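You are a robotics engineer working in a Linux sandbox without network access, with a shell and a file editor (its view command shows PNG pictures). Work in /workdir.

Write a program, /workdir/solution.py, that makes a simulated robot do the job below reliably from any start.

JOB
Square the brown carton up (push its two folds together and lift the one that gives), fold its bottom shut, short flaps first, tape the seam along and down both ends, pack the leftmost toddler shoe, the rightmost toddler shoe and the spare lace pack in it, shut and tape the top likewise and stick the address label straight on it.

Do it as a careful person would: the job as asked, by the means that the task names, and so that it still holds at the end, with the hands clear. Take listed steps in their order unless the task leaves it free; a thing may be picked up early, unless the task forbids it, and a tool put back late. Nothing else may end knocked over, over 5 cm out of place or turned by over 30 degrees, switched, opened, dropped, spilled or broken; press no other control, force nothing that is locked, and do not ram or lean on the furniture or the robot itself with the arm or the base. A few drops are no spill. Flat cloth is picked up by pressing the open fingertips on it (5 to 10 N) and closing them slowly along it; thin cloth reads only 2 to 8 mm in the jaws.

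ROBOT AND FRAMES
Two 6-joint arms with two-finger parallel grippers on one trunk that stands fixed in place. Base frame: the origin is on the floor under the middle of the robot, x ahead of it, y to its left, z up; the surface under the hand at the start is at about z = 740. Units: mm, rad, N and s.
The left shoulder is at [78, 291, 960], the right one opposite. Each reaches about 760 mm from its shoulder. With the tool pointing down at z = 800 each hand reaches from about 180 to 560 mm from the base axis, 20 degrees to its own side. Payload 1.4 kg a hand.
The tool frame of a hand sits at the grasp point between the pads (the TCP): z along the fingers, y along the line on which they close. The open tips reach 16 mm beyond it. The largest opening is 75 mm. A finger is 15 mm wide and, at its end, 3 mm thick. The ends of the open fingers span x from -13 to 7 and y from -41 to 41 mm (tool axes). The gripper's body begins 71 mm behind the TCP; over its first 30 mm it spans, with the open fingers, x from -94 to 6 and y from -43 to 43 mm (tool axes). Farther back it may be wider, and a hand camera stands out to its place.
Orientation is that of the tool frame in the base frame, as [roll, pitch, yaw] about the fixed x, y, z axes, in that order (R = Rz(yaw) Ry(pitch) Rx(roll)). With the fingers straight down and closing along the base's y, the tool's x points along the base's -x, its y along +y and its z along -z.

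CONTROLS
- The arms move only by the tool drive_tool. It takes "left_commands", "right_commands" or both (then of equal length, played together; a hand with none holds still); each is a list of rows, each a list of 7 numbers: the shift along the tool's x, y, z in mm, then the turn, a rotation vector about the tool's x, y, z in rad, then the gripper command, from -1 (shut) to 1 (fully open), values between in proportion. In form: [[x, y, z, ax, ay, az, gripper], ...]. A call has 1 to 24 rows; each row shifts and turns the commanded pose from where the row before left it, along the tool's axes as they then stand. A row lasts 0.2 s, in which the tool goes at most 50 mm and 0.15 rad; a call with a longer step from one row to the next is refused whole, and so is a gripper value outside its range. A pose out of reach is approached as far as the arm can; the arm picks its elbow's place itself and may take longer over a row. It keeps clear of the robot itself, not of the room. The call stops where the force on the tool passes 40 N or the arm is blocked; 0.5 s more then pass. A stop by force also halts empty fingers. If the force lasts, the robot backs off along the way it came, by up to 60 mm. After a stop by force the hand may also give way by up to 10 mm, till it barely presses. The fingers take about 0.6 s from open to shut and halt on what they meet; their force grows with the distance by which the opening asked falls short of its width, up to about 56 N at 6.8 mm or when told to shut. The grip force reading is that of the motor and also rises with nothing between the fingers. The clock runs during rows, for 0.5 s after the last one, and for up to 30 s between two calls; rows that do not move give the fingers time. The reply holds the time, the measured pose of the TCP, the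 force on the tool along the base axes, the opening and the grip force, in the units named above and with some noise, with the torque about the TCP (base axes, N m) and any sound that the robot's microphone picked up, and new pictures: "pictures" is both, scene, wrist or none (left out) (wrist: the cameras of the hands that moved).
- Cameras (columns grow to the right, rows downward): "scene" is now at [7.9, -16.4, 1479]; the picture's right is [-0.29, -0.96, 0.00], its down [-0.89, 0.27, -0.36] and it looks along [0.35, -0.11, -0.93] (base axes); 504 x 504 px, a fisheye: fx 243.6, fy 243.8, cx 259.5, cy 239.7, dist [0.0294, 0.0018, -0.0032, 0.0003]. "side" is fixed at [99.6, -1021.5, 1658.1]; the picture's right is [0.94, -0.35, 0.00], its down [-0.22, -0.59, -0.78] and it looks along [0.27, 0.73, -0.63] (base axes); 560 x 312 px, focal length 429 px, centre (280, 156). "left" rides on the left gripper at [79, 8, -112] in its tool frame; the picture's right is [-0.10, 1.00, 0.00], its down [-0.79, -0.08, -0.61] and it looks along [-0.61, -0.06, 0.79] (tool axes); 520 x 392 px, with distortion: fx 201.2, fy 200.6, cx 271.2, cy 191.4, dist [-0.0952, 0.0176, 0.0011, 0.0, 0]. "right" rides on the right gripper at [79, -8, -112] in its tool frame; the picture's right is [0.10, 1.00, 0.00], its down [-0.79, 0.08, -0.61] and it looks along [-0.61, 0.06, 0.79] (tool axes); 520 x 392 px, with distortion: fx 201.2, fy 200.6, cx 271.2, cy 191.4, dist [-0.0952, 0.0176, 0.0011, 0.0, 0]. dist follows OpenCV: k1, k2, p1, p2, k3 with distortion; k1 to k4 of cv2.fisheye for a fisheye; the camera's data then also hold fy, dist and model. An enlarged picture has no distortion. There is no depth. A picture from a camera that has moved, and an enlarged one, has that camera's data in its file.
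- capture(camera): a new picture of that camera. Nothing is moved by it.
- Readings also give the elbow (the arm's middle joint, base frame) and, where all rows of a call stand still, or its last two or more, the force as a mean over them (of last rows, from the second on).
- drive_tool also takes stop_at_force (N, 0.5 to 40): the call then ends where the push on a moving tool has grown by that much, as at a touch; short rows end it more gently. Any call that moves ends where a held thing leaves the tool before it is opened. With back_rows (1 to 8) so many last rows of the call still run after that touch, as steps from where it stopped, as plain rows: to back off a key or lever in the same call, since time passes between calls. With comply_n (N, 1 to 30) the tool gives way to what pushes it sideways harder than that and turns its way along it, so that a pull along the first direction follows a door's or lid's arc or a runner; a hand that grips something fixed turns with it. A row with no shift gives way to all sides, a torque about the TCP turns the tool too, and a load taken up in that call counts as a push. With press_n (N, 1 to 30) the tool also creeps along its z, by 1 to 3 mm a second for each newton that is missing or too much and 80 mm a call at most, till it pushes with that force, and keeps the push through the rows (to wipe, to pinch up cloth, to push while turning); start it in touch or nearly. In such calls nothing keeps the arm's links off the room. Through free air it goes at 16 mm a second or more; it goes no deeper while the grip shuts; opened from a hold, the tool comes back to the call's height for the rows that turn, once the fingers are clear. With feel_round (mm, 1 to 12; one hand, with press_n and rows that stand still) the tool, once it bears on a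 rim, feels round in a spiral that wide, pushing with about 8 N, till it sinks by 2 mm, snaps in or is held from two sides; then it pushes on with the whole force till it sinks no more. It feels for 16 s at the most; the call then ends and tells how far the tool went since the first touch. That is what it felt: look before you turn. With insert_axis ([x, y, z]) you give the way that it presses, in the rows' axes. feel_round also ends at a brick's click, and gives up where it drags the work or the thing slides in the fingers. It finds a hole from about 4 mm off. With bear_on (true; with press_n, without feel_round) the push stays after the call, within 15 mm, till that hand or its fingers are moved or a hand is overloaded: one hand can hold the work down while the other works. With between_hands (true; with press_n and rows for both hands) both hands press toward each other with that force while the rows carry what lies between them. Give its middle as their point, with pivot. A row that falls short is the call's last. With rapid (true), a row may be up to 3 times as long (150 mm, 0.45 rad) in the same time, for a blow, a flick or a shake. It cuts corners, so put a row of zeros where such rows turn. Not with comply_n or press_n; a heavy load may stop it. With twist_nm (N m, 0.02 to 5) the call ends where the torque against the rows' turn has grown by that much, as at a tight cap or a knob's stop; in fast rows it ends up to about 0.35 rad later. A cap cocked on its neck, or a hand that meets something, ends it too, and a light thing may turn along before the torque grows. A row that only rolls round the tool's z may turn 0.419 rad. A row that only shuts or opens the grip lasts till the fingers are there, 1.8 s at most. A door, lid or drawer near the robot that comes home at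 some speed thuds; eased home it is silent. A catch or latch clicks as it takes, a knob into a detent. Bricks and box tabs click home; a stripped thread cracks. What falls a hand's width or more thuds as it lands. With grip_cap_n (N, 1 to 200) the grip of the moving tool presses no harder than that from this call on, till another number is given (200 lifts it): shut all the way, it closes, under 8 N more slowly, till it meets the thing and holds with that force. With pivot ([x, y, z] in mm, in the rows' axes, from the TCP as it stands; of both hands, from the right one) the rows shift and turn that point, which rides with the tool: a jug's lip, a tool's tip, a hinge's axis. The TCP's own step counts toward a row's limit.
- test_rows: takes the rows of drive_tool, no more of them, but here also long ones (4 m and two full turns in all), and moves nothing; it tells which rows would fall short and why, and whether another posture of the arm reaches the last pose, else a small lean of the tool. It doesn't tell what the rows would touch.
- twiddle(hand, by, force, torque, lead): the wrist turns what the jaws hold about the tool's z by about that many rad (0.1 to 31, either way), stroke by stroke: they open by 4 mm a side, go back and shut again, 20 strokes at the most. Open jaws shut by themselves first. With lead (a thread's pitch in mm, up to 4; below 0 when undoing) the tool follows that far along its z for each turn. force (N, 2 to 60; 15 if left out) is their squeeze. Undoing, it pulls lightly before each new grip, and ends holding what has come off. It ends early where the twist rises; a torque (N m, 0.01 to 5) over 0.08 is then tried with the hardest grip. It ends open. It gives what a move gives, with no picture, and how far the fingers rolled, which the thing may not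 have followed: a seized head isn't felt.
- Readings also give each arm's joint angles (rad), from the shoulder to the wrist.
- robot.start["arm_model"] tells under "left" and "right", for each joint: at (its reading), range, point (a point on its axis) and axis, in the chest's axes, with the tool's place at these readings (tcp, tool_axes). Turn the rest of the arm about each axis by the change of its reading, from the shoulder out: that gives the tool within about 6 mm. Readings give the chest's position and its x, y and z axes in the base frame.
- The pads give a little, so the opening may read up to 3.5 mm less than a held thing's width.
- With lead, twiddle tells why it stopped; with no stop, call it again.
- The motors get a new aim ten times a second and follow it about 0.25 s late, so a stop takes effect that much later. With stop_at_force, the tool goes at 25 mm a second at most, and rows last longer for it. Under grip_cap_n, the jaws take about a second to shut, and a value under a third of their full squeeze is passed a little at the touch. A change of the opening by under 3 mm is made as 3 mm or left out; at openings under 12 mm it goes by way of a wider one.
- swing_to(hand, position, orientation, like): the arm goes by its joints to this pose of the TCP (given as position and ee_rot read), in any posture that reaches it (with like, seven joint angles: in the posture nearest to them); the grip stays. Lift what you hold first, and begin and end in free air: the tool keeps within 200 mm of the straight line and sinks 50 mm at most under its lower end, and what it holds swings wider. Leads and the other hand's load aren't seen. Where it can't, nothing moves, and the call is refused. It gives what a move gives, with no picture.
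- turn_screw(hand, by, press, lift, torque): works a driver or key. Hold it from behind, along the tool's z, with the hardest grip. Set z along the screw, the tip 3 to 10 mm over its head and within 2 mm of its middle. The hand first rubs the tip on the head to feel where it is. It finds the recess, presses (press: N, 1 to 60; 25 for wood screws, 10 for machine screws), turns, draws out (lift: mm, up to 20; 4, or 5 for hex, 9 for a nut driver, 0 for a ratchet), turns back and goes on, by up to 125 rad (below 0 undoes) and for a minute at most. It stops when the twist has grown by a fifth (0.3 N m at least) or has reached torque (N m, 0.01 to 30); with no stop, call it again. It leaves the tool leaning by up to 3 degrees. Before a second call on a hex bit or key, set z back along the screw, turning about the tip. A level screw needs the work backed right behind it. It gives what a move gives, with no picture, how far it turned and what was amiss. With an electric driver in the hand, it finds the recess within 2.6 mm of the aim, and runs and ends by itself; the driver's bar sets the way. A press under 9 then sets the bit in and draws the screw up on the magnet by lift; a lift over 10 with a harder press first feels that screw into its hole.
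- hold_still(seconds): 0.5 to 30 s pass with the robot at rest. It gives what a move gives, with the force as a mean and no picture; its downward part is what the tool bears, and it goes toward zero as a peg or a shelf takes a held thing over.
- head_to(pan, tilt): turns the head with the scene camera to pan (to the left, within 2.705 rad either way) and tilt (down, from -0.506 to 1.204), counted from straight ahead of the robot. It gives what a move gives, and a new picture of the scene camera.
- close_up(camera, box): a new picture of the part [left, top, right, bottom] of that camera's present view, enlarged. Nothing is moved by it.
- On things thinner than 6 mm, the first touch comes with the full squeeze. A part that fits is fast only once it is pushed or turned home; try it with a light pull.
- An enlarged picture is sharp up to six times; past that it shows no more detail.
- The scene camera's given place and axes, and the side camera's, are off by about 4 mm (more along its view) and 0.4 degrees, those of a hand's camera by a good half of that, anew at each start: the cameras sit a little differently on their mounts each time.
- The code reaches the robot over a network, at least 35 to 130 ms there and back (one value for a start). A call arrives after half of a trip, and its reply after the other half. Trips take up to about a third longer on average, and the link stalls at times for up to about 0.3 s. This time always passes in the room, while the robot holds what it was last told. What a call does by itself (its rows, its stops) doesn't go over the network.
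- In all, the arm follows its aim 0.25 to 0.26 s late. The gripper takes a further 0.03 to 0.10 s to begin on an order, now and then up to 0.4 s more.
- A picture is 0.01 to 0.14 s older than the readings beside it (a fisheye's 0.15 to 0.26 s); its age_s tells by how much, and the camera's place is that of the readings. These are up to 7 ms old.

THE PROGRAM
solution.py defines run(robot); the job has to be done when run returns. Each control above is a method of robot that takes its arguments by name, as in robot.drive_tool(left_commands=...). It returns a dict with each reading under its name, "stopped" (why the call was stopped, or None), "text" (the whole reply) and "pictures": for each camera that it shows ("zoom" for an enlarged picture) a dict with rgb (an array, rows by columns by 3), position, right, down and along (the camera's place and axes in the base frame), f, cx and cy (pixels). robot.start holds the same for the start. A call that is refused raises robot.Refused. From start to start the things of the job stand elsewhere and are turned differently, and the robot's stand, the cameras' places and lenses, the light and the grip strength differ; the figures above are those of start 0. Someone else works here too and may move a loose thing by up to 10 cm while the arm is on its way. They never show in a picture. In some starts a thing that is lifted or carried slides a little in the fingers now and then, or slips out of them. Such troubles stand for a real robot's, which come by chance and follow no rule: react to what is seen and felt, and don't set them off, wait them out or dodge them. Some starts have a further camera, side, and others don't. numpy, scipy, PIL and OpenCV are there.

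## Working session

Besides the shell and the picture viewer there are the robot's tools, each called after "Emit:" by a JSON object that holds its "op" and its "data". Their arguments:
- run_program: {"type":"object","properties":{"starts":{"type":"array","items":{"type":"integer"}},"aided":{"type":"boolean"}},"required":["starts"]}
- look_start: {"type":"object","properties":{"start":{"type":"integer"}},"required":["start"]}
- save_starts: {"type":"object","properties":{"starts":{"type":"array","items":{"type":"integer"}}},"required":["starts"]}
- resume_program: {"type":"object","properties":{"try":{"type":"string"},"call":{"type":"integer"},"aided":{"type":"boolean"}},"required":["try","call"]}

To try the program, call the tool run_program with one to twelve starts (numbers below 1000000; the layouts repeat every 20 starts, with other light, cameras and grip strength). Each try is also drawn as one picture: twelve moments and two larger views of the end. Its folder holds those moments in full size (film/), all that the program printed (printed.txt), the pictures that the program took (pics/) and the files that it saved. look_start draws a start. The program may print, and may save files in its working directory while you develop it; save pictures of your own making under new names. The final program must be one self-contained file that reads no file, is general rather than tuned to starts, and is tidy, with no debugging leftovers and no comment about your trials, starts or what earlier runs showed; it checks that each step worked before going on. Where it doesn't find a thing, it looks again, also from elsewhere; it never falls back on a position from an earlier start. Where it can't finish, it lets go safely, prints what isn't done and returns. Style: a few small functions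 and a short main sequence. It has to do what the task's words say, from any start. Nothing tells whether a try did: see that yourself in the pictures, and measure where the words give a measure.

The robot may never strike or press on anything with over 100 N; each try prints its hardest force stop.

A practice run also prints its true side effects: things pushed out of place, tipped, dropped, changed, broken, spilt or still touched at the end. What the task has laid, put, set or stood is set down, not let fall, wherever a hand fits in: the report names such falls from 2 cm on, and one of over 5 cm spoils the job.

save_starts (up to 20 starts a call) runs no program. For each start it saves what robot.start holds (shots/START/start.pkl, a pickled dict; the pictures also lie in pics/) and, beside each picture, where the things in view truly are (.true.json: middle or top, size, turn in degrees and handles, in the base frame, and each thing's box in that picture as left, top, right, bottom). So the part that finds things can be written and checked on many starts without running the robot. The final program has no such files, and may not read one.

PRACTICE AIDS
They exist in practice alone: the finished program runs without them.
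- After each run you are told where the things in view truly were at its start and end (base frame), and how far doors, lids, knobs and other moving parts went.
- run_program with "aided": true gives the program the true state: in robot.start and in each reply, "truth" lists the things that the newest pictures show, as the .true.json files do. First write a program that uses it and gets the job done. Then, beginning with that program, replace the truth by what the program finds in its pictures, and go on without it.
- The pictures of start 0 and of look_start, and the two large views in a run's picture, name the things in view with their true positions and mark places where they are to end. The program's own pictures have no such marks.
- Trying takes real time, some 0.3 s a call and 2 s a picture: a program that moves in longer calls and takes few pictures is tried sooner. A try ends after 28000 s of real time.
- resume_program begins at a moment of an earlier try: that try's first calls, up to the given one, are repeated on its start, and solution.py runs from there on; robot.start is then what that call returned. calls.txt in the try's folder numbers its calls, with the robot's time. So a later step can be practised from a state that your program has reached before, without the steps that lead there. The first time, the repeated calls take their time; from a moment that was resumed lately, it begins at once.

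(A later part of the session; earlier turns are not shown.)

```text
truly, at the start (base frame, mm): toddler shoe middle [585.0, 53.0, 771.0], turned -135.0 degrees; brown carton inside top [288.0, -121.0, 828.0], turned -107.0 degrees; toddler shoe middle [472.0, 11.0, 771.0], turned -118.0 degrees; spare lace pack middle [477.0, 171.0, 754.0], turned 84.0 degrees; address label middle [614.0, -145.0, 815.0], turned -96.0 degrees; brown carton left wall middle [341.0, -100.0, 749.0], turned to 2.0 degrees (shut 90.0, open 0.0); brown carton left bottom flap middle [255.0, -74.0, 749.0], turned to 0.0 degrees (shut 90.0, open 0.0); brown carton front bottom flap middle [241.0, -107.0, 742.0], turned to 0.0 degrees (shut 90.0, open 0.0); brown carton left top flap middle [427.0, -126.0, 749.0], turned to 0.0 degrees (shut 90.0, open 0.0); brown carton front top flap middle [421.0, -161.0, 742.0], turned to 0.0 degrees (shut 90.0, open 0.0); brown carton back wall middle [282.0, -297.0, 752.0], turned to 178.0 degrees (shut 90.0, open 0.0); brown carton back bottom flap middle [192.0, -270.0, 752.0], turned to 0.0 degrees (shut 90.0, open 0.0); brown carton back top flap middle [372.0, -324.0, 752.0], turned to 0.0 degrees (shut 90.0, open 0.0); label feeder middle [640.0, -147.0, 777.0], turned -96.0 degrees
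truly, at the end (base frame, mm): brown carton middle [340.0, -270.0, 792.0], turned 129.0 degrees; toddler shoe middle [464.0, -223.0, 778.0], turned -146.0 degrees; brown carton inside top [408.0, -215.0, 748.0], turned 129.0 degrees; toddler shoe middle [407.0, -271.0, 778.0], turned -146.0 degrees; spare lace pack middle [455.0, -276.0, 796.0], turned -57.0 degrees; address label middle [382.0, -251.0, 845.0], turned -139.0 degrees; red tape gun middle [153.0, -616.0, 769.0], turned 48.0 degrees; brown carton front top flap middle [374.0, -242.0, 843.0], turned to 90.2 degrees (shut 90.0, open 0.0); shoe wipe middle [24.0, -749.0, 747.0], its own corners [[20.0, -740.0, 749.0], [19.0, -752.0, 744.0], [29.0, -761.0, 746.0], [31.0, -752.0, 741.0]], 49% lying open; brown carton left top flap middle [456.0, -276.0, 839.0], turned to 89.9 degrees (shut 90.0, open 0.0); carton leaflet middle [556.0, -511.0, 873.0], turned -145.0 degrees; brown carton front bottom flap middle [374.0, -242.0, 742.0], turned to 90.0 degrees (shut 90.0, open 0.0); brown carton left wall middle [483.0, -309.0, 792.0], turned to 89.1 degrees (shut 90.0, open 0.0)
truly, parts that move: brown carton left wall turns from 90 (shut) to 0 (open) degrees: 2 at the start, 2 to 135 on the way, 89.1 at the end; brown carton left bottom flap turns from 90 (shut) to 0 (open) degrees: 0 at the start, 0 to 161.7 on the way, 89.7 at the end; brown carton front bottom flap turns from 90 (shut) to 0 (open) degrees: 0 at the start, -1.3 to 90.4 on the way, 90 at the end; brown carton left top flap turns from 90 (shut) to 0 (open) degrees: 0 at the start, -11.9 to 102.1 on the way, 89.9 at the end; brown carton front top flap turns from 90 (shut) to 0 (open) degrees: 0 at the start, -1.8 to 90.3 on the way, 90.2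 at the end; brown carton back wall turns from 90 (shut) to 0 (open) degrees: 178 at the start, 45 to 178 on the way, 90.9 at the end; brown carton back bottom flap turns from 90 (shut) to 0 (open) degrees: 0 at the start, -30.3 to 90.3 on the way, 90 at the end; brown carton back top flap turns from 90 (shut) to 0 (open) degrees: 0 at the start, -1.5 to 90.3 on the way, 90.2 at the end
Trouble: the tape gun isn't where it was
The carton is packed, taped and labelled.

start 347: the program ran to its end; ended at 1287 s after 682 calls; force stops 0; side effects: none; picture: runs/116_start347/film.png
truly, at the start (base frame, mm): toddler shoe middle [590.0, 62.0, 771.0], turned -132.0 degrees; brown carton inside top [347.0, -106.0, 828.0], turned -135.0 degrees; toddler shoe middle [527.0, -2.0, 771.0], turned -138.0 degrees; spare lace pack middle [679.0, 78.0, 754.0], turned 140.0 degrees; address label middle [669.0, -86.0, 815.0], turned -135.0 degrees; brown carton back wall middle [260.0, -259.0, 752.0], turned to 178.0 degrees (shut 90.0, open 0.0); brown carton left wall middle [404.0, -112.0, 749.0], turned to 2.0 degrees (shut 90.0, open 0.0); brown carton back top flap middle [327.0, -324.0, 752.0], turned to 0.0 degrees (shut 90.0, open 0.0); brown carton front top flap middle [446.0, -203.0, 742.0], turned to 0.0 degrees (shut 90.0, open 0.0); brown carton left top flap middle [468.0, -176.0, 749.0], turned to 0.0 degrees (shut 90.0, open 0.0); brown carton back bottom flap middle [193.0, -193.0, 752.0], turned to 0.0 degrees (shut 90.0, open 0.0); brown carton front bottom flap middle [312.0, -72.0, 742.0], turned to 0.0 degrees (shut 90.0, open 0.0); brown carton left bottom flap middle [340.0, -49.0, 749.0], turned to 0.0 degrees (shut 90.0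, open 0.0); label feeder middle [687.0, -104.0, 777.0], turned -135.0 degrees; carton leaflet middle [625.0, -499.0, 873.0], turned -135.0 degrees; red tape gun middle [187.0, -582.0, 769.0], turned 45.0 degrees
truly, at the end (base frame, mm): brown carton middle [367.0, -242.0, 792.0], turned 133.0 degrees; toddler shoe middle [493.0, -192.0, 779.0], turned -140.0 degrees; brown carton inside top [431.0, -183.0, 748.0], turned 133.0 degrees; toddler shoe middle [439.0, -242.0, 779.0], turned -141.0 degrees; spare lace pack middle [488.0, -235.0, 788.0], turned 131.0 degrees; address label middle [399.0, -211.0, 845.0], turned -137.0 degrees; red tape gun middle [198.0, -579.0, 769.0], turned 45.0 degrees; shoe wipe middle [-7.0, -695.0, 747.0], its own corners [[-11.0, -685.0, 749.0], [-13.0, -697.0, 744.0], [-3.0, -707.0, 746.0], [0.0, -699.0, 741.0]], 49% lying open; brown carton front top flap middle [399.0, -213.0, 843.0], turned to 90.2 degrees (shut 90.0, open 0.0)
truly, parts that move: brown carton back wall turns from 90 (shut) to 0 (open) degrees: 178 at the start, 45 to 178 on the way, 90 at the end; brown carton left wall turns from 90 (shut) to 0 (open) degrees: 2 at the start, 2 to 135 on the way, 90 at the end; brown carton back top flap turns from 90 (shut) to 0 (open) degrees: 0 at the start, -1.9 to 90.3 on the way, 90.2 at the end; brown carton front top flap turns from 90 (shut) to 0 (open) degrees: 0 at the start, -0.5 to 90.3 on the way, 90.2 at the end; brown carton left top flap turns from 90 (shut) to 0 (open) degrees: 0 at the start, -10.7 to 98.2 on the way, 89.9 at the end; brown carton back bottom flap turns from 90 (shut) to 0 (open) degrees: 0 at the start, -31 to 90.4 on the way, 90 at the end; brown carton front bottom flap turns from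 90 (shut) to 0 (open) degrees: 0 at the start, -1.4 to 90.4 on the way, 90 at the end; brown carton left bottom flap turns from 90 (shut) to 0 (open) degrees: 0 at the start, 0 to 164.2 on the way, 89.7 at the end
solution.py:460: RuntimeWarning: Mean of empty slice.
  level = warm[abs(warm - level) < 4].mean()
  ret = ret.dtype.type(ret / rcount)
solution.py:461: RuntimeWarning: Mean of empty slice.
  return logs[abs(warm - level) < 4].mean(0)
  ret = um.true_divide(
Trouble: the shoe isn't where it was
Trouble: the shoe isn't where it was
Trouble: the lace pack isn't where it was
The carton is packed, taped and labelled.

start 348: the program ran to its end; ended at 1257 s after 686 calls; force stops 0; side effects: none; picture: runs/116_start348/film.png
truly, at the start (base frame, mm): toddler shoe middle [606.0, -82.0, 771.0], turned -146.0 degrees; brown carton inside top [330.0, -186.0, 828.0], turned -149.0 degrees; toddler shoe middle [529.0, -128.0, 771.0], turned -152.0 degrees; spare lace pack middle [454.0, -3.0, 754.0], turned -85.0 degrees; address label middle [647.0, -244.0, 815.0], turned -149.0 degrees; brown carton back wall middle [208.0, -313.0, 752.0], turned to 178.0 degrees (shut 90.0, open 0.0); brown carton back top flap middle [257.0, -393.0, 752.0], turned to 0.0 degrees (shut 90.0, open 0.0); brown carton back bottom flap middle [160.0, -233.0, 752.0], turned to 0.0 degrees (shut 90.0, open 0.0); brown carton left wall middle [383.0, -206.0, 749.0], turned to 2.0 degrees (shut 90.0, open 0.0); brown carton front top flap middle [402.0, -304.0, 742.0], turned to 0.0 degrees (shut 90.0, open 0.0); brown carton front bottom flap middle [304.0, -144.0, 742.0], turned to 0.0 degrees (shut 90.0, open 0.0); brown carton left top flap middle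 [430.0, -283.0, 749.0], turned to 0.0 degrees (shut 90.0, open 0.0); brown carton left bottom flap middle [337.0, -129.0, 749.0], turned to 0.0 degrees (shut 90.0, open 0.0)
truly, at the end (base frame, mm): brown carton middle [300.0, -309.0, 792.0], turned 121.0 degrees; toddler shoe middle [431.0, -283.0, 779.0], turned -150.0 degrees; brown carton inside top [375.0, -265.0, 748.0], turned 121.0 degrees; toddler shoe middle [357.0, -326.0, 778.0], turned -158.0 degrees; spare lace pack middle [403.0, -329.0, 770.0], turned -65.0 degrees; address label middle [340.0, -289.0, 845.0], turned -148.0 degrees; red tape gun middle [59.0, -616.0, 769.0], turned 30.0 degrees; brown carton front top flap middle [337.0, -287.0, 843.0], turned to 90.1 degrees (shut 90.0, open 0.0); brown carton left top flap middle [414.0, -332.0, 839.0], turned to 89.9 degrees (shut 90.0, open 0.0); brown carton left wall middle [437.0, -369.0, 792.0], turned to 89.5 degrees (shut 90.0, open 0.0); brown carton right top flap middle [334.0, -197.0, 837.0], turned to 92.8 degrees (shut 90.0, open 0.0); brown carton back top flap middle [411.0, -241.0, 843.0], turned to 90.2 degrees (shut 90.0, open 0.0); carton leaflet middle [504.0, -634.0, 873.0], turned -149.0 degrees; brown carton left bottom flap middle [414.0, -332.0, 745.0], turned to 89.7 degrees (shut 90.0, open 0.0)
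truly, parts that move: brown carton back wall turns from 90 (shut) to 0 (open) degrees: 178 at the start, 45 to 178 on the way, 90.5 at the end; brown carton back top flap turns from 90 (shut) to 0 (open) degrees: 0 at the start, -1.1 to 90.3 on the way, 90.2 at the end; brown carton back bottom flap turns from 90 (shut) to 0 (open) degrees: 0 at the start, -30.7 to 90.3 on the way, 90 at the end; brown carton left wall turns from 90 (shut) to 0 (open) degrees: 2 at the start, 2 to 135 on the way, 89.5 at the end; brown carton front top flap turns from 90 (shut) to 0 (open) degrees: 0 at the start, -1.6 to 90.3 on the way, 90.1 at the end; brown carton front bottom flap turns from 90 (shut) to 0 (open) degrees: 0 at the start, 0 to 90.4 on the way, 90 at the end; brown carton left top flap turns from 90 (shut) to 0 (open) degrees: 0 at the start, -12.7 to 101.6 on the way, 89.9 at the end; brown carton left bottom flap turns from 90 (shut) to 0 (open) degrees: 0 at the start, 0 to 159.8 on the way, 89.7 at the end
Trouble: the tape gun isn't where it was
The carton is packed, taped and labelled.

start 352: the program ran to its end; ended at 1325 s after 724 calls; force stops 0; side effects: none; picture: runs/116_start352/film.png
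truly, at the start (base frame, mm): toddler shoe middle [754.0, 61.0, 771.0], turned -154.0 degrees; brown carton inside top [477.0, -117.0, 828.0], turned -149.0 degrees; toddler shoe middle [647.0, -16.0, 771.0], turned -147.0 degrees; spare lace pack middle [623.0, 146.0, 754.0], turned -81.0 degrees; address label middle [765.0, -127.0, 815.0], turned -135.0 degrees; brown carton back wall middle [354.0, -243.0, 752.0], turned to 178.0 degrees (shut 90.0, open 0.0); brown carton back bottom flap middle [306.0, -163.0, 752.0], turned to 0.0 degrees (shut 90.0, open 0.0); brown carton right bottom flap middle [278.0, -184.0, 745.0], turned to -0.0 degrees (shut 90.0, open 0.0); brown carton back top flap middle [403.0, -324.0, 752.0], turned to 0.0 degrees (shut 90.0, open 0.0); brown carton front bottom flap middle [451.0, -75.0, 742.0], turned to 0.0 degrees (shut 90.0, open 0.0); brown carton left wall middle [530.0, -137.0, 749.0], turned to 2.0 degrees (shut 90.0, open 0.0); brown carton left bottom flap middle [483.0, -60.0, 749.0], turned to 0.0 degrees (shut 90.0, open 0.0); brown carton front top flap middle [548.0, -236.0, 742.0], turned to 0.0 degrees (shut 90.0, open 0.0); red tape gun middle [231.0, -458.0, 769.0], turned 11.0 degrees; brown carton left top flap middle [576.0, -214.0, 749.0], turned to 0.0 degrees (shut 90.0, open 0.0); carton leaflet middle [622.0, -501.0, 873.0], turned -150.0 degrees
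truly, at the end (base frame, mm): brown carton middle [368.0, -240.0, 792.0], turned 133.0 degrees; toddler shoe middle [484.0, -191.0, 779.0], turned -144.0 degrees; brown carton inside top [431.0, -181.0, 748.0], turned 133.0 degrees; toddler shoe middle [439.0, -239.0, 779.0], turned -141.0 degrees; spare lace pack middle [485.0, -234.0, 793.0], turned -49.0 degrees; address label middle [397.0, -215.0, 845.0], turned -140.0 degrees; red tape gun middle [247.0, -467.0, 769.0], turned 13.0 degrees; shoe wipe middle [-50.0, -538.0, 747.0], its own corners [[-51.0, -528.0, 749.0], [-56.0, -539.0, 744.0], [-48.0, -550.0, 746.0], [-44.0, -543.0, 741.0]], 49% lying open; yellow tub middle [-21.0, -700.0, 767.0], turned -58.0 degrees; brown carton front top flap middle [400.0, -211.0, 843.0], turned to 89.8 degrees (shut 90.0, open 0.0)
truly, parts that move: brown carton back wall turns from 90 (shut) to 0 (open) degrees: 178 at the start, 45 to 178 on the way, 90.8 at the end; brown carton back bottom flap turns from 90 (shut) to 0 (open) degrees: 0 at the start, -25.7 to 90.3 on the way, 90 at the end; brown carton right bottom flap turns from 90 (shut) to 0 (open) degrees: -0 at the start, -0.6 to 159.6 on the way, 89.7 at the end; brown carton back top flap turns from 90 (shut) to 0 (open) degrees: 0 at the start, -2.4 to 90.3 on the way, 90.2 at the end; brown carton front bottom flap turns from 90 (shut) to 0 (open) degrees: 0 at the start, 0 to 90 on the way, 90 at the end; brown carton left wall turns from 90 (shut) to 0 (open) degrees: 2 at the start, 2 to 135 on the way, 89.2 at the end; brown carton left bottom flap turns from 90 (shut) to 0 (open) degrees: 0 at the start, 0 to 159.5 on the way, 89.7 at the end; brown carton front top flap turns from 90 (shut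) to 0 (open) degrees: 0 at the start, -1.1 to 89.9 on the way, 89.8 at the end
Trouble: an arm fell short
Trouble: the lace pack isn't where it was
The carton is packed, taped and labelled.

start 354: the program ran to its end; ended at 1152 s after 623 calls; force stops 0; side effects: none; picture: runs/116_start354/film.png
truly, at the start (base frame, mm): brown carton middle [395.0, -25.0, 742.0], turned -96.0 degrees; toddler shoe middle [419.0, 314.0, 771.0], turned -83.0 degrees; brown carton inside top [351.0, -20.0, 828.0], turned -96.0 degrees; toddler shoe middle [484.0, 159.0, 771.0], turned -104.0 degrees; spare lace pack middle [309.0, 202.0, 754.0], turned -87.0 degrees; address label middle [638.0, 111.0, 815.0], turned -89.0 degrees; brown carton back bottom flap middle [284.0, -184.0, 752.0], turned to 0.0 degrees (shut 90.0, open 0.0); brown carton front bottom flap middle [302.0, -15.0, 742.0], turned to 0.0 degrees (shut 90.0, open 0.0); brown carton left bottom flap middle [309.0, 19.0, 749.0], turned to 0.0 degrees (shut 90.0, open 0.0); brown carton back wall middle [377.0, -194.0, 752.0], turned to 178.0 degrees (shut 90.0, open 0.0); brown carton left wall middle [399.0, 10.0, 749.0], turned to 2.0 degrees (shut 90.0, open 0.0); brown carton back top flap middle [470.0, -204.0, 752.0], turned to 0.0 degrees (shut 90.0, open 0.0); brown carton front top flap middle [488.0, -35.0, 742.0], turned to 0.0 degrees (shut 90.0, open 0.0); brown carton left top flap middle [488.0, 0.0, 749.0], turned to 0.0 degrees (shut 90.0, open 0.0)
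truly, at the end (base frame, mm): brown carton middle [395.0, -180.0, 792.0], turned 139.0 degrees; toddler shoe middle [508.0, -118.0, 779.0], turned -132.0 degrees; brown carton inside top [452.0, -114.0, 748.0], turned 139.0 degrees; toddler shoe middle [465.0, -169.0, 779.0], turned -131.0 degrees; address label middle [422.0, -142.0, 845.0], turned -130.0 degrees; brown carton right wall middle [358.0, -33.0, 792.0], turned to 89.0 degrees (shut 90.0, open 0.0); red tape gun middle [483.0, -479.0, 769.0], turned 82.0 degrees; shoe wipe middle [392.0, -705.0, 747.0], its own corners [[383.0, -700.0, 749.0], [388.0, -710.0, 744.0], [402.0, -712.0, 746.0], [400.0, -704.0, 741.0]], 49% lying open; brown carton right top flap middle [391.0, -61.0, 838.0], turned to 91.1 degrees (shut 90.0, open 0.0)
truly, parts that move: brown carton back bottom flap turns from 90 (shut) to 0 (open) degrees: 0 at the start, -27.8 to 90.3 on the way, 90 at the end; brown carton front bottom flap turns from 90 (shut) to 0 (open) degrees: 0 at the start, -1.9 to 90.4 on the way, 90 at the end; brown carton left bottom flap turns from 90 (shut) to 0 (open) degrees: 0 at the start, 0 to 164.3 on the way, 89.7 at the end; brown carton back wall turns from 90 (shut) to 0 (open) degrees: 178 at the start, 45 to 178 on the way, 91 at the end; brown carton left wall turns from 90 (shut) to 0 (open) degrees: 2 at the start, 2 to 135 on the way, 89 at the end; brown carton back top flap turns from 90 (shut) to 0 (open) degrees: 0 at the start, -0.4 to 90.3 on the way, 90.2 at the end; brown carton front top flap turns from 90 (shut) to 0 (open) degrees: 0 at the start, -1.1 to 90.3 on the way, 90.1 at the end; brown carton left top flap turns from 90 (shut) to 0 (open) degrees: 0 at the start, -11.4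 to 96.7 on the way, 89.9 at the end
Trouble: the lace pack isn't where it was
The carton is packed, taped and labelled.

start 357: the program ran to its end; ended at 1138 s after 625 calls; force stops 0; side effects: none; picture: runs/116_start357/film.png
truly, at the start (base frame, mm): toddler shoe middle [548.0, 229.0, 771.0], turned -100.0 degrees; brown carton inside top [427.0, -40.0, 828.0], turned -103.0 degrees; toddler shoe middle [527.0, 142.0, 771.0], turned -106.0 degrees; spare lace pack middle [382.0, 179.0, 754.0], turned -106.0 degrees; address label middle [692.0, 143.0, 815.0], turned -103.0 degrees; brown carton back bottom flap middle [340.0, -194.0, 752.0], turned to 0.0 degrees (shut 90.0, open 0.0); brown carton front bottom flap middle [379.0, -28.0, 742.0], turned to 0.0 degrees (shut 90.0, open 0.0); brown carton left bottom flap middle [391.0, 5.0, 749.0], turned to 0.0 degrees (shut 90.0, open 0.0); brown carton back wall middle [431.0, -215.0, 752.0], turned to 178.0 degrees (shut 90.0, open 0.0); brown carton left wall middle [479.0, -16.0, 749.0], turned to 2.0 degrees (shut 90.0, open 0.0); brown carton back top flap middle [522.0, -237.0, 752.0], turned to 0.0 degrees (shut 90.0, open 0.0); brown carton front top flap middle [562.0, -72.0, 742.0], turned to 0.0 degrees (shut 90.0, open 0.0); brown carton left top flap middle [566.0, -37.0, 749.0], turned to 0.0 degrees (shut 90.0, open 0.0)
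truly, at the end (base frame, mm): brown carton middle [367.0, -242.0, 792.0], turned 133.0 degrees; toddler shoe middle [488.0, -190.0, 779.0], turned -136.0 degrees; brown carton inside top [430.0, -183.0, 748.0], turned 133.0 degrees; toddler shoe middle [438.0, -239.0, 779.0], turned -141.0 degrees; spare lace pack middle [487.0, -233.0, 789.0], turned -47.0 degrees; address label middle [400.0, -210.0, 845.0], turned -136.0 degrees; brown carton front top flap middle [399.0, -213.0, 843.0], turned to 90.1 degrees (shut 90.0, open 0.0)
truly, parts that move: brown carton back bottom flap turns from 90 (shut) to 0 (open) degrees: 0 at the start, -27.5 to 90.3 on the way, 90 at the end; brown carton front bottom flap turns from 90 (shut) to 0 (open) degrees: 0 at the start, -2.7 to 90.4 on the way, 90 at the end; brown carton left bottom flap turns from 90 (shut) to 0 (open) degrees: 0 at the start, 0 to 159.8 on the way, 89.7 at the end; brown carton back wall turns from 90 (shut) to 0 (open) degrees: 178 at the start, 45 to 178 on the way, 90.8 at the end; brown carton left wall turns from 90 (shut) to 0 (open) degrees: 2 at the start, 2 to 135 on the way, 89.2 at the end; brown carton back top flap turns from 90 (shut) to 0 (open) degrees: 0 at the start, -0.6 to 90.3 on the way, 90.2 at the end; brown carton front top flap turns from 90 (shut) to 0 (open) degrees: 0 at the start, -0.9 to 90.3 on the way, 90.1 at the end; brown carton left top flap turns from 90 (shut) to 0 (open) degrees: 0 at the start, -10.8 to 95.8 on the way, 89.9 at the end
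The carton is packed, taped and labelled.

start 358: the program ran to its end; ended at 1142 s after 608 calls; force stops 0; side effects: none; picture: runs/116_start358/film.png
truly, at the start (base frame, mm): brown carton middle [369.0, 12.0, 742.0], turned -80.0 degrees; toddler shoe middle [492.0, 310.0, 771.0], turned -106.0 degrees; brown carton inside top [325.0, 4.0, 828.0], turned -80.0 degrees; toddler shoe middle [450.0, 218.0, 771.0], turned -104.0 degrees; spare lace pack middle [360.0, 388.0, 754.0], turned -94.0 degrees; address label middle [642.0, 225.0, 815.0], turned -120.0 degrees; brown carton front bottom flap middle [276.0, -4.0, 742.0], turned to 0.0 degrees (shut 90.0, open 0.0); brown carton left bottom flap middle [274.0, 31.0, 749.0], turned to 0.0 degrees (shut 90.0, open 0.0); brown carton back bottom flap middle [305.0, -172.0, 752.0], turned to 0.0 degrees (shut 90.0, open 0.0); brown carton left wall middle [363.0, 46.0, 749.0], turned to 2.0 degrees (shut 90.0, open 0.0); brown carton back wall middle [397.0, -156.0, 752.0], turned to 178.0 degrees (shut 90.0, open 0.0); brown carton right bottom flap middle [314.0, -206.0, 745.0], turned to -0.0 degrees (shut 90.0, open 0.0); brown carton left top flap middle [452.0, 61.0, 749.0], turned to 0.0 degrees (shut 90.0, open 0.0); brown carton front top flap middle [461.0, 27.0, 742.0], turned to 0.0 degrees (shut 90.0, open 0.0); brown carton back top flap middle [490.0, -140.0, 752.0], turned to 0.0 degrees (shut 90.0, open 0.0)
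truly, at the end (base frame, mm): brown carton middle [368.0, -155.0, 792.0], turned 137.0 degrees; toddler shoe middle [483.0, -96.0, 779.0], turned -131.0 degrees; brown carton inside top [427.0, -91.0, 748.0], turned 137.0 degrees; toddler shoe middle [438.0, -147.0, 779.0], turned -131.0 degrees; address label middle [398.0, -120.0, 845.0], turned -132.0 degrees; brown carton right wall middle [336.0, -7.0, 792.0], turned to 89.1 degrees (shut 90.0, open 0.0); brown carton right top flap middle [368.0, -36.0, 838.0], turned to 91.7 degrees (shut 90.0, open 0.0); shoe wipe middle [442.0, -634.0, 747.0], its own corners [[433.0, -629.0, 749.0], [439.0, -639.0, 744.0], [453.0, -641.0, 746.0], [450.0, -633.0, 741.0]], 49% lying open
truly, parts that move: brown carton front bottom flap turns from 90 (shut) to 0 (open) degrees: 0 at the start, -1 to 90.5 on the way, 90 at the end; brown carton left bottom flap turns from 90 (shut) to 0 (open) degrees: 0 at the start, 0 to 163 on the way, 89.7 at the end; brown carton back bottom flap turns from 90 (shut) to 0 (open) degrees: 0 at the start, -28.7 to 90.4 on the way, 90 at the end; brown carton left wall turns from 90 (shut) to 0 (open) degrees: 2 at the start, 2 to 135 on the way, 89.1 at the end; brown carton back wall turns from 90 (shut) to 0 (open) degrees: 178 at the start, 45 to 178 on the way, 90.9 at the end; brown carton right bottom flap turns from 90 (shut) to 0 (open) degrees: -0 at the start, -1.1 to 160 on the way, 89.7 at the end; brown carton left top flap turns from 90 (shut) to 0 (open) degrees: 0 at the start, -11.5 to 95.3 on the way, 89.9 at the end; brown carton front top flap turns from 90 (shut) to 0 (open) degrees: 0 at the start, -1.8 to 90.3 on the way, 90.1 at the end
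The carton is packed, taped and labelled.

start 359: the program ran to its end; ended at 1177 s after 634 calls; force stops 0; side effects: none; picture: runs/116_start359/film.png
truly, at the start (base frame, mm): toddler shoe middle [498.0, 277.0, 771.0], turned -106.0 degrees; brown carton inside top [439.0, -31.0, 828.0], turned -120.0 degrees; toddler shoe middle [561.0, 121.0, 771.0], turned -113.0 degrees; spare lace pack middle [371.0, 143.0, 754.0], turned -107.0 degrees; address label middle [729.0, 63.0, 815.0], turned -98.0 degrees; brown carton back bottom flap middle [313.0, -154.0, 752.0], turned to 0.0 degrees (shut 90.0, open 0.0); brown carton right bottom flap middle [299.0, -187.0, 745.0], turned to -0.0 degrees (shut 90.0, open 0.0); brown carton front bottom flap middle [397.0, -7.0, 742.0], turned to 0.0 degrees (shut 90.0, open 0.0); brown carton left bottom flap middle [417.0, 22.0, 749.0], turned to 0.0 degrees (shut 90.0, open 0.0); brown carton back wall middle [394.0, -201.0, 752.0], turned to 178.0 degrees (shut 90.0, open 0.0); brown carton right wall middle [377.0, -232.0, 745.0], turned to 2.0 degrees (shut 90.0, open 0.0); brown carton left wall middle [496.0, -23.0, 749.0], turned to 2.0 degrees (shut 90.0, open 0.0); brown carton back top flap middle [476.0, -247.0, 752.0], turned to 0.0 degrees (shut 90.0, open 0.0); brown carton right top flap middle [455.0, -276.0, 745.0], turned to -0.0 degrees (shut 90.0, open 0.0); brown carton front top flap middle [560.0, -100.0, 742.0], turned to 0.0 degrees (shut 90.0, open 0.0); brown carton left top flap middle [574.0, -67.0, 749.0], turned to 0.0 degrees (shut 90.0, open 0.0)
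truly, at the end (base frame, mm): brown carton middle [387.0, -203.0, 792.0], turned 136.0 degrees; toddler shoe middle [505.0, -147.0, 779.0], turned -133.0 degrees; brown carton inside top [448.0, -141.0, 748.0], turned 136.0 degrees; toddler shoe middle [459.0, -198.0, 779.0], turned -134.0 degrees; spare lace pack middle [507.0, -189.0, 791.0], turned -41.0 degrees; address label middle [421.0, -177.0, 845.0], turned -132.0 degrees; red tape gun middle [417.0, -491.0, 769.0], turned 62.0 degrees
truly, parts that move: brown carton back bottom flap turns from 90 (shut) to 0 (open) degrees: 0 at the start, -26.1 to 90.3 on the way, 90 at the end; brown carton right bottom flap turns from 90 (shut) to 0 (open) degrees: -0 at the start, -1.4 to 160.1 on the way, 89.7 at the end; brown carton front bottom flap turns from 90 (shut) to 0 (open) degrees: 0 at the start, -0.8 to 90.4 on the way, 90 at the end; brown carton left bottom flap turns from 90 (shut) to 0 (open) degrees: 0 at the start, 0 to 162.7 on the way, 89.7 at the end; brown carton back wall turns from 90 (shut) to 0 (open) degrees: 178 at the start, 45 to 178 on the way, 90.8 at the end; brown carton right wall turns from 90 (shut) to 0 (open) degrees: 2 at the start, 2 to 135 on the way, 89.2 at the end; brown carton left wall turns from 90 (shut) to 0 (open) degrees: 2 at the start, 2 to 135 on the way, 89.2 at the end; brown carton back top flap turns from 90 (shut) to 0 (open) degrees: 0 at the start, -2 to 90.3 on the way, 90.2 at the end
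The carton is packed, taped and labelled.

start 353: the program ran to its end; ended at 1169 s after 624 calls; force stops 0; side effects: none; picture: runs/116_start353/film.png
truly, at the start (base frame, mm): brown carton middle [396.0, 23.0, 742.0], turned -75.0 degrees; toddler shoe middle [363.0, 347.0, 771.0], turned -113.0 degrees; brown carton inside top [353.0, 11.0, 828.0], turned -75.0 degrees; toddler shoe middle [344.0, 223.0, 771.0], turned -93.0 degrees; spare lace pack middle [221.0, 252.0, 754.0], turned 59.0 degrees; address label middle [562.0, 134.0, 815.0], turned -97.0 degrees; brown carton front bottom flap middle [305.0, -2.0, 742.0], turned to 0.0 degrees (shut 90.0, open 0.0); brown carton left bottom flap middle [300.0, 33.0, 749.0], turned to 0.0 degrees (shut 90.0, open 0.0); brown carton left wall middle [387.0, 57.0, 749.0], turned to 2.0 degrees (shut 90.0, open 0.0); brown carton back bottom flap middle [349.0, -166.0, 752.0], turned to 0.0 degrees (shut 90.0, open 0.0); brown carton right bottom flap middle [362.0, -199.0, 745.0], turned to -0.0 degrees (shut 90.0, open 0.0); brown carton back wall middle [440.0, -142.0, 752.0], turned to 178.0 degrees (shut 90.0, open 0.0); brown carton left top flap middle [474.0, 80.0, 749.0], turned to 0.0 degrees (shut 90.0, open 0.0); brown carton front top flap middle [487.0, 47.0, 742.0], turned to 0.0 degrees (shut 90.0, open 0.0); brown carton back top flap middle [530.0, -118.0, 752.0], turned to 0.0 degrees (shut 90.0, open 0.0); label feeder middle [588.0, 131.0, 777.0], turned -97.0 degrees
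truly, at the end (base frame, mm): brown carton middle [367.0, -152.0, 792.0], turned 137.0 degrees; brown carton inside top [426.0, -88.0, 748.0], turned 137.0 degrees; toddler shoe middle [437.0, -145.0, 779.0], turned -132.0 degrees; spare lace pack middle [485.0, -136.0, 790.0], turned -41.0 degrees; address label middle [397.0, -117.0, 845.0], turned -132.0 degrees; brown carton right wall middle [336.0, -4.0, 792.0], turned to 89.1 degrees (shut 90.0, open 0.0); shoe wipe middle [378.0, -657.0, 747.0], its own corners [[369.0, -652.0, 749.0], [375.0, -662.0, 744.0], [388.0, -664.0, 746.0], [385.0, -656.0, 741.0]], 49% lying open; brown carton right top flap middle [368.0, -33.0, 837.0], turned to 93.3 degrees (shut 90.0, open 0.0)
truly, parts that move: brown carton front bottom flap turns from 90 (shut) to 0 (open) degrees: 0 at the start, -1.2 to 90.3 on the way, 90 at the end; brown carton left bottom flap turns from 90 (shut) to 0 (open) degrees: 0 at the start, 0 to 163.8 on the way, 89.7 at the end; brown carton left wall turns from 90 (shut) to 0 (open) degrees: 2 at the start, 2 to 135 on the way, 89.1 at the end; brown carton back bottom flap turns from 90 (shut) to 0 (open) degrees: 0 at the start, -28.5 to 90.3 on the way, 90 at the end; brown carton right bottom flap turns from 90 (shut) to 0 (open) degrees: -0 at the start, -0.7 to 159.5 on the way, 89.7 at the end; brown carton back wall turns from 90 (shut) to 0 (open) degrees: 178 at the start, 45 to 178 on the way, 90.9 at the end; brown carton left top flap turns from 90 (shut) to 0 (open) degrees: 0 at the start, -10.6 to 93.4 on the way, 89.9 at the end; brown carton front top flap turns from 90 (shut) to 0 (open) degrees: 0 at the start, -0.6 to 90.3 on the way, 90.1 at the end
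The carton is packed, taped and labelled.
```

```bash
cd /workdir && ls runs | grep '^116' && grep -n "table_colour" -r sol/ && sed -n '/def table_colour/,/^    def /p' sol/b_see.py
```

```text
116_start340
116_start341
116_start343
116_start346
116_start347
116_start348
116_start352
116_start353
116_start354
116_start357
116_start358
116_start359
sol/b_see.py:74:    def table_colour(self, area):
sol/b_see.py:311:        self.table = self.head.table_colour(MAP[105:205, 90:240])
sol/b_see.py:350:        self.tables[hand].append(picture.table_colour(near * [1, 1, 0] + patch(-150, 300, -300, 300, TABLE)[None]))
    def table_colour(self, area):
        logs = self.sample(self.logs, area).reshape(-1, 3)
        logs = logs[logs[:, 1] > np.percentile(logs[logs[:, 1] > 0, 1], 80) - 70]
        warm = logs[:, 0] - logs[:, 2]
        level = np.percentile(warm, 25)
        for _ in range(5):
            level = warm[abs(warm - level) < 4].mean()
        return logs[abs(warm - level) < 4].mean(0)

    def balance(self, table):
```

```bash
cd /workdir && sed -n 1,130p sol/b_see.py && sed -n 295,380p sol/b_see.py
```

```text
# ---------------------------------------------------------------- shapes
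# A shape is a list of convex parts, each given by its points.

ON_SIDE, ON_FLAPS, ON_END, ON_BOTTOM = TABLE + vec(88, 136, 124, 54.5)      # heights of the middle of the carton
TOP = 54.5


def block(x0, x1, y0, y1, z0, z1):
    return grid([x0, x1], [y0, y1], [z0, z1])


def drum(x, y, radius, *heights):
    return np.array([vec(x, y, z) + radius * heading(deg) for z in heights for deg in range(0, 360, 20)])


def on_flap(side, deg, out, along=0, off=0):
    """A point on an upper flap that is folded in by deg, and the flap's outward normal."""
    short = abs(side[0])
    hinge = side * (120 if short else 85) + Z * (46.6 if short else 51)
    normal = side * cos(deg) + Z * sin(deg)
    return hinge + (Z * cos(deg) - side * sin(deg)) * out + vec(-side[1], side[0], 0) * along + normal * off, normal


def carton_shape(height, shear, flaps):
    """The walls, and the left, right, back and front flaps. The x axis runs along the seam, toward the right hand."""
    parts = []
    for side, deg in zip((-X, X, Y, -Y), flaps):
        along = vec(122 * side[1], 87 * side[0], 0)
        hinge, tip = on_flap(side, 0, 0, 0, 3.5)[0], on_flap(side, deg, 86, 0, 3)[0]
        foot = hinge * [1, 1, 0] - Z * (TOP if height in (ON_END, ON_BOTTOM) else hinge[2] + 86)
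        parts += [hinge + grid([-1, 0, 1], [0, 0.5, 1]) @ [along, end - hinge] for end in (foot, tip)]
    parts = np.array(parts) @ np.array([X, heading(90 - shear), Z])
    return parts @ spin(X, -90 * (height == ON_SIDE)) @ spin(Y, 90 * (height == ON_END))


# ---------------------------------------------------------------- pictures

MOUNTING = vec(4, 4, 8, 0.007, 0.007, 0.007)       # about how far off a camera sits, in mm and rad


def above(values, limit, blur):
    """1 well above a limit, -1 well below it."""
    return np.clip((values - limit) / blur, -1, 1)


class Picture:
    """Colours are logarithms, counted from the table's, so that shadows and colour casts drop out."""

    def __init__(self, data):
        self.told = vec(*data["position"]), Rotation.from_matrix(np.c_[data["right"], data["down"], data["along"]])
        self.focus, self.centre = vec(data["f"], data.get("fy", data["f"])), vec(data["cx"], data["cy"]) - 0.5
        self.fisheye, self.dist = data.get("model") == "fisheye", data.get("dist", np.zeros(4))
        self.logs = 100 * np.log(cv2.GaussianBlur(data["rgb"].astype("float32"), (0, 0), 1) + 1.5)
        self.hidden = np.zeros(self.logs.shape[:2], bool)
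        self.remount(np.zeros(6))

    def remount(self, error):
        eye, turn = self.told
        self.eye, self.axes = eye + turn.apply(error[:3]), (turn * Rotation.from_rotvec(error[3:])).as_matrix()

    def ride(self, hand, q, flaws, error):
        """Move a hand's camera from where the joint readings q put it to where it is on an arm with flaws."""
        (read, axes), (tcp, turn) = forward(hand, q)[:2], forward(hand, q, flaws)[:2]
        self.remount(error)
        self.eye, self.axes = tcp + turn @ axes.T @ (self.eye - read), turn @ axes.T @ self.axes

    def hits(self, sights, heights):
        """Where rays, given in the camera's axes, come down to these heights."""
        rays = sights @ self.axes.T
        return self.eye + rays * (heights - self.eye[2]) / rays[:, 2:]

    def table_colour(self, area):
        logs = self.sample(self.logs, area).reshape(-1, 3)
        logs = logs[logs[:, 1] > np.percentile(logs[logs[:, 1] > 0, 1], 80) - 70]
        warm = logs[:, 0] - logs[:, 2]
        level = np.percentile(warm, 25)
        for _ in range(5):
            level = warm[abs(warm - level) < 4].mean()
        return logs[abs(warm - level) < 4].mean(0)

    def balance(self, table):
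        red, green, blue = cv2.split(self.logs - table)
        self.warm, self.red, self.yellow, self.light = red - blue, red - green, green - blue, green

    def pixels(self, points):
        seen = (points - self.eye) @ self.axes
        off = np.linalg.norm(seen[..., :2], axis=-1, keepdims=True) + 1e-9
        r = np.arctan2(off, seen[..., 2:])
        r = r if self.fisheye else np.tan(r.clip(0, 1.3))
        return seen[..., :2] / off * r * (1 + self.dist[0] * r**2 + self.dist[1] * r**4) * self.focus + self.centre

    def sample(self, layer, points):
        return cv2.remap(layer.astype("float32"), self.pixels(points).astype("float32"), None, cv2.INTER_LINEAR)

    def cover(self, shape):
        mask = np.zeros(self.hidden.shape, "uint8")
        for part in shape:
            cv2.fillConvexPoly(mask, cv2.convexHull((self.pixels(part) * 16).astype("int32")), 1, shift=4)
        return mask

    def judge(self, looks):
        """How much each pixel speaks for a thing; what the robot may hide doesn't speak against it."""
        evidence = looks(self)
        return np.where(self.hidden, evidence.clip(0), evidence).astype("float32")

    def fit(self, looks, shape, start, steps, trust=0, besides=()):
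        """Vary a shape's numbers till it covers what looks like the thing; tell them, and how well it does.
        A step away from the start has to gain more than `trust` pixels. What lies in `besides` doesn't count."""
        evidence, free = self.judge(looks) * (1 - cv2.dilate(self.cover(besides), np.ones((7, 7)))), np.zeros(len(start))

        def loss(free):
            return trust * free @ free - np.vdot(evidence, self.cover(shape(*start + free * steps)))
        for size in (1, -0.5, 0.2):
            simplex = np.r_[[free], free + size * np.eye(len(free))]
            free = minimize(loss, free, method="Nelder-Mead", options={"initial_simplex": simplex, "xatol": 0.03, "fatol": 50}).x
        mask = self.cover(shape(*start + free * steps))
        inside, rim = evidence[mask > 0], evidence[cv2.dilate(mask, np.ones((21, 21))) > mask]
        return start + free * steps, inside.clip(0).sum() / (abs(inside).sum() + rim.clip(0).sum() + 0.1 * mask.sum() + 1)


def like_carton(p):
    return np.minimum.reduce([above(p.warm, 32, 8), above(p.red, 13, 4), -above(p.warm, 92, 10).clip(0) + 1])


def like_shoe(p):
    """Warmer and busier than the table, whose shadows are warm and grainy too. The lace pack may hide a part of it."""
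    busy = cv2.blur(np.minimum(abs(cv2.Laplacian(p.light, -1, ksize=3)), 20), (15, 15))
    shade = np.exp(-cv2.blur(p.light, (15, 15)) / 130)
    def misfit(free):
        gaps = []
        for (picture, q), (points, outward, sights) in zip(views, edges):
            picture.ride(hand, q, *np.split(free * likely, [11]))
            gaps += [*((picture.hits(sights, points[:, 2:]) - points) * outward).sum(1)]
        return np.r_[np.arcsinh(np.array(gaps) / 1.5), 2 * free]
    for within in (75, 35, 20):
        edges = [flat_edges(picture, flat, within) for picture, _ in views]
        free = least_squares(misfit, free, ftol=1e-4).x
    return *np.split(free * likely, [11]), np.mean(abs(misfit(free)) < 1.7)


class Eyes:
    def __init__(self, arms):
        self.arms = arms
        self.turn_head(0)
        self.table = self.head.table_colour(MAP[105:205, 90:240])
        self.errors = {"scene": mounting_error(self.head), "left": np.zeros(6), "right": np.zeros(6)}
        self.turn_head(-0.25)
        self.tables = {hand: [] for hand in SIDE}
        self.corner = self.leaflet = self.clear = self.box = self.flaps = None
        self.places = {}        # where the things of each kind were last seen
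        self.failures = 0       # of the present step

    def turn_head(self, pan):
        self.head = Picture(self.arms.call("head_to", pan=pan, tilt=1.15)["pictures"]["scene"])
        self.head.hidden = self.head.cover(self.robot_shape()[1:]) > 0

    def robot_shape(self):
        parts, girth = [block(-75, 170, -435, 435, 810, 860)], drum(0, 0, 50, -35, 35)
        for arm in (self.arms.left, self.arms.right):
            joints = forward(arm.hand, arm.angles, arm.flaws)[2]
            chain = [joints[0] - 70 * Z, *joints[1:5], arm.place(-25 * Z), arm.place(HAND_CORNERS[0]), joints[4]]
            parts += [np.r_[one + girth, other + girth] for one, other in zip(chain, chain[1:])]
        return parts

    def look(self, point, half):
        u, v = self.head.pixels(point).clip(half, len(self.head.logs) - half).astype(int).tolist()
        reply = self.arms.call("close_up", camera="scene", box=[u - half, v - half, u + half, v + half])
        picture = Picture(reply["pictures"]["zoom"])
        picture.remount(self.errors["scene"])
        picture.balance(self.table)
        picture.hidden = picture.cover(self.robot_shape()) > 0
        return picture

    def find(self, kind, near, within, count=1, picture=None):
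        """Things of a kind, but for those that are packed. With no picture given, the head looks."""
        allowed = around(near, within)
        if self.box and kind.name in GRASPS:
            allowed &= (abs(self.box.local(MAP)[..., :2]) > [135, 100]).any(2) & (self.corner.local(MAP)[..., 0] > 0)
        return locate(picture or self.look(near, int(min(45 + within / 5, 125))), kind, allowed, count)

    def peek(self, hand, near):
        picture = Picture(self.arms.call("capture", camera=hand)["pictures"][hand])
        picture.ride(hand, self.arms[hand].angles, self.arms[hand].flaws, self.errors[hand])
        self.tables[hand].append(picture.table_colour(near * [1, 1, 0] + patch(-150, 300, -300, 300, TABLE)[None]))
        picture.balance(np.median(self.tables[hand], axis=0))
        picture.hidden = picture.light < -90
        return picture

    def carton_from(self, hand):
        """The carton's frame as a hand that is close to it sees it."""
        box, picture = self.box, self.peek(hand, self.box.origin)
        shape = carton_shape(box.origin[2], box.shear, box.flaps)
        by, match = picture.fit(like_carton, lambda *by: box.moved(*by).at(shape), NIL, vec(6, 6, 6), trust=25)
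        seen("near", picture, by, 1, match)
        if match < 0.66 or np.linalg.norm(by) > 35:
            raise Trouble("the carton isn't where it was")
        return box.moved(*by)

    def thing_from(self, hand, kind):
        """The frame of the leftmost thing of a kind as a hand that is close to it sees it, or None.
        A shoe is seen end on, so the head's view tells better how it is turned."""
        def looks(p):
            return cv2.morphologyEx(np.float32(kind.looks(p) * ~p.hidden), cv2.MORPH_CLOSE, np.ones((13, 13)))
        thing, *others = self.places[kind.name]
        picture, place = self.peek(hand, thing.origin), vec(*thing.origin, thing.deg)
        for _ in range(2):
            place[2] = TABLE
            place, match = picture.fit(looks, lambda *at: placed(kind, Frame(*at)), place, vec(10, 10, 3.5, 4 * (kind is not SHOE)),
                                       trust=12, besides=placed(kind, *others))
        place[2] = TABLE + np.clip((place[2] - TABLE) / 2, 0, 8 * (hand == "left"))
        seen(kind.name, picture, Frame(*place), 1, match)
        return Frame(*place) if match > 0.5 else None

    def label_from(self, hand, label):
```

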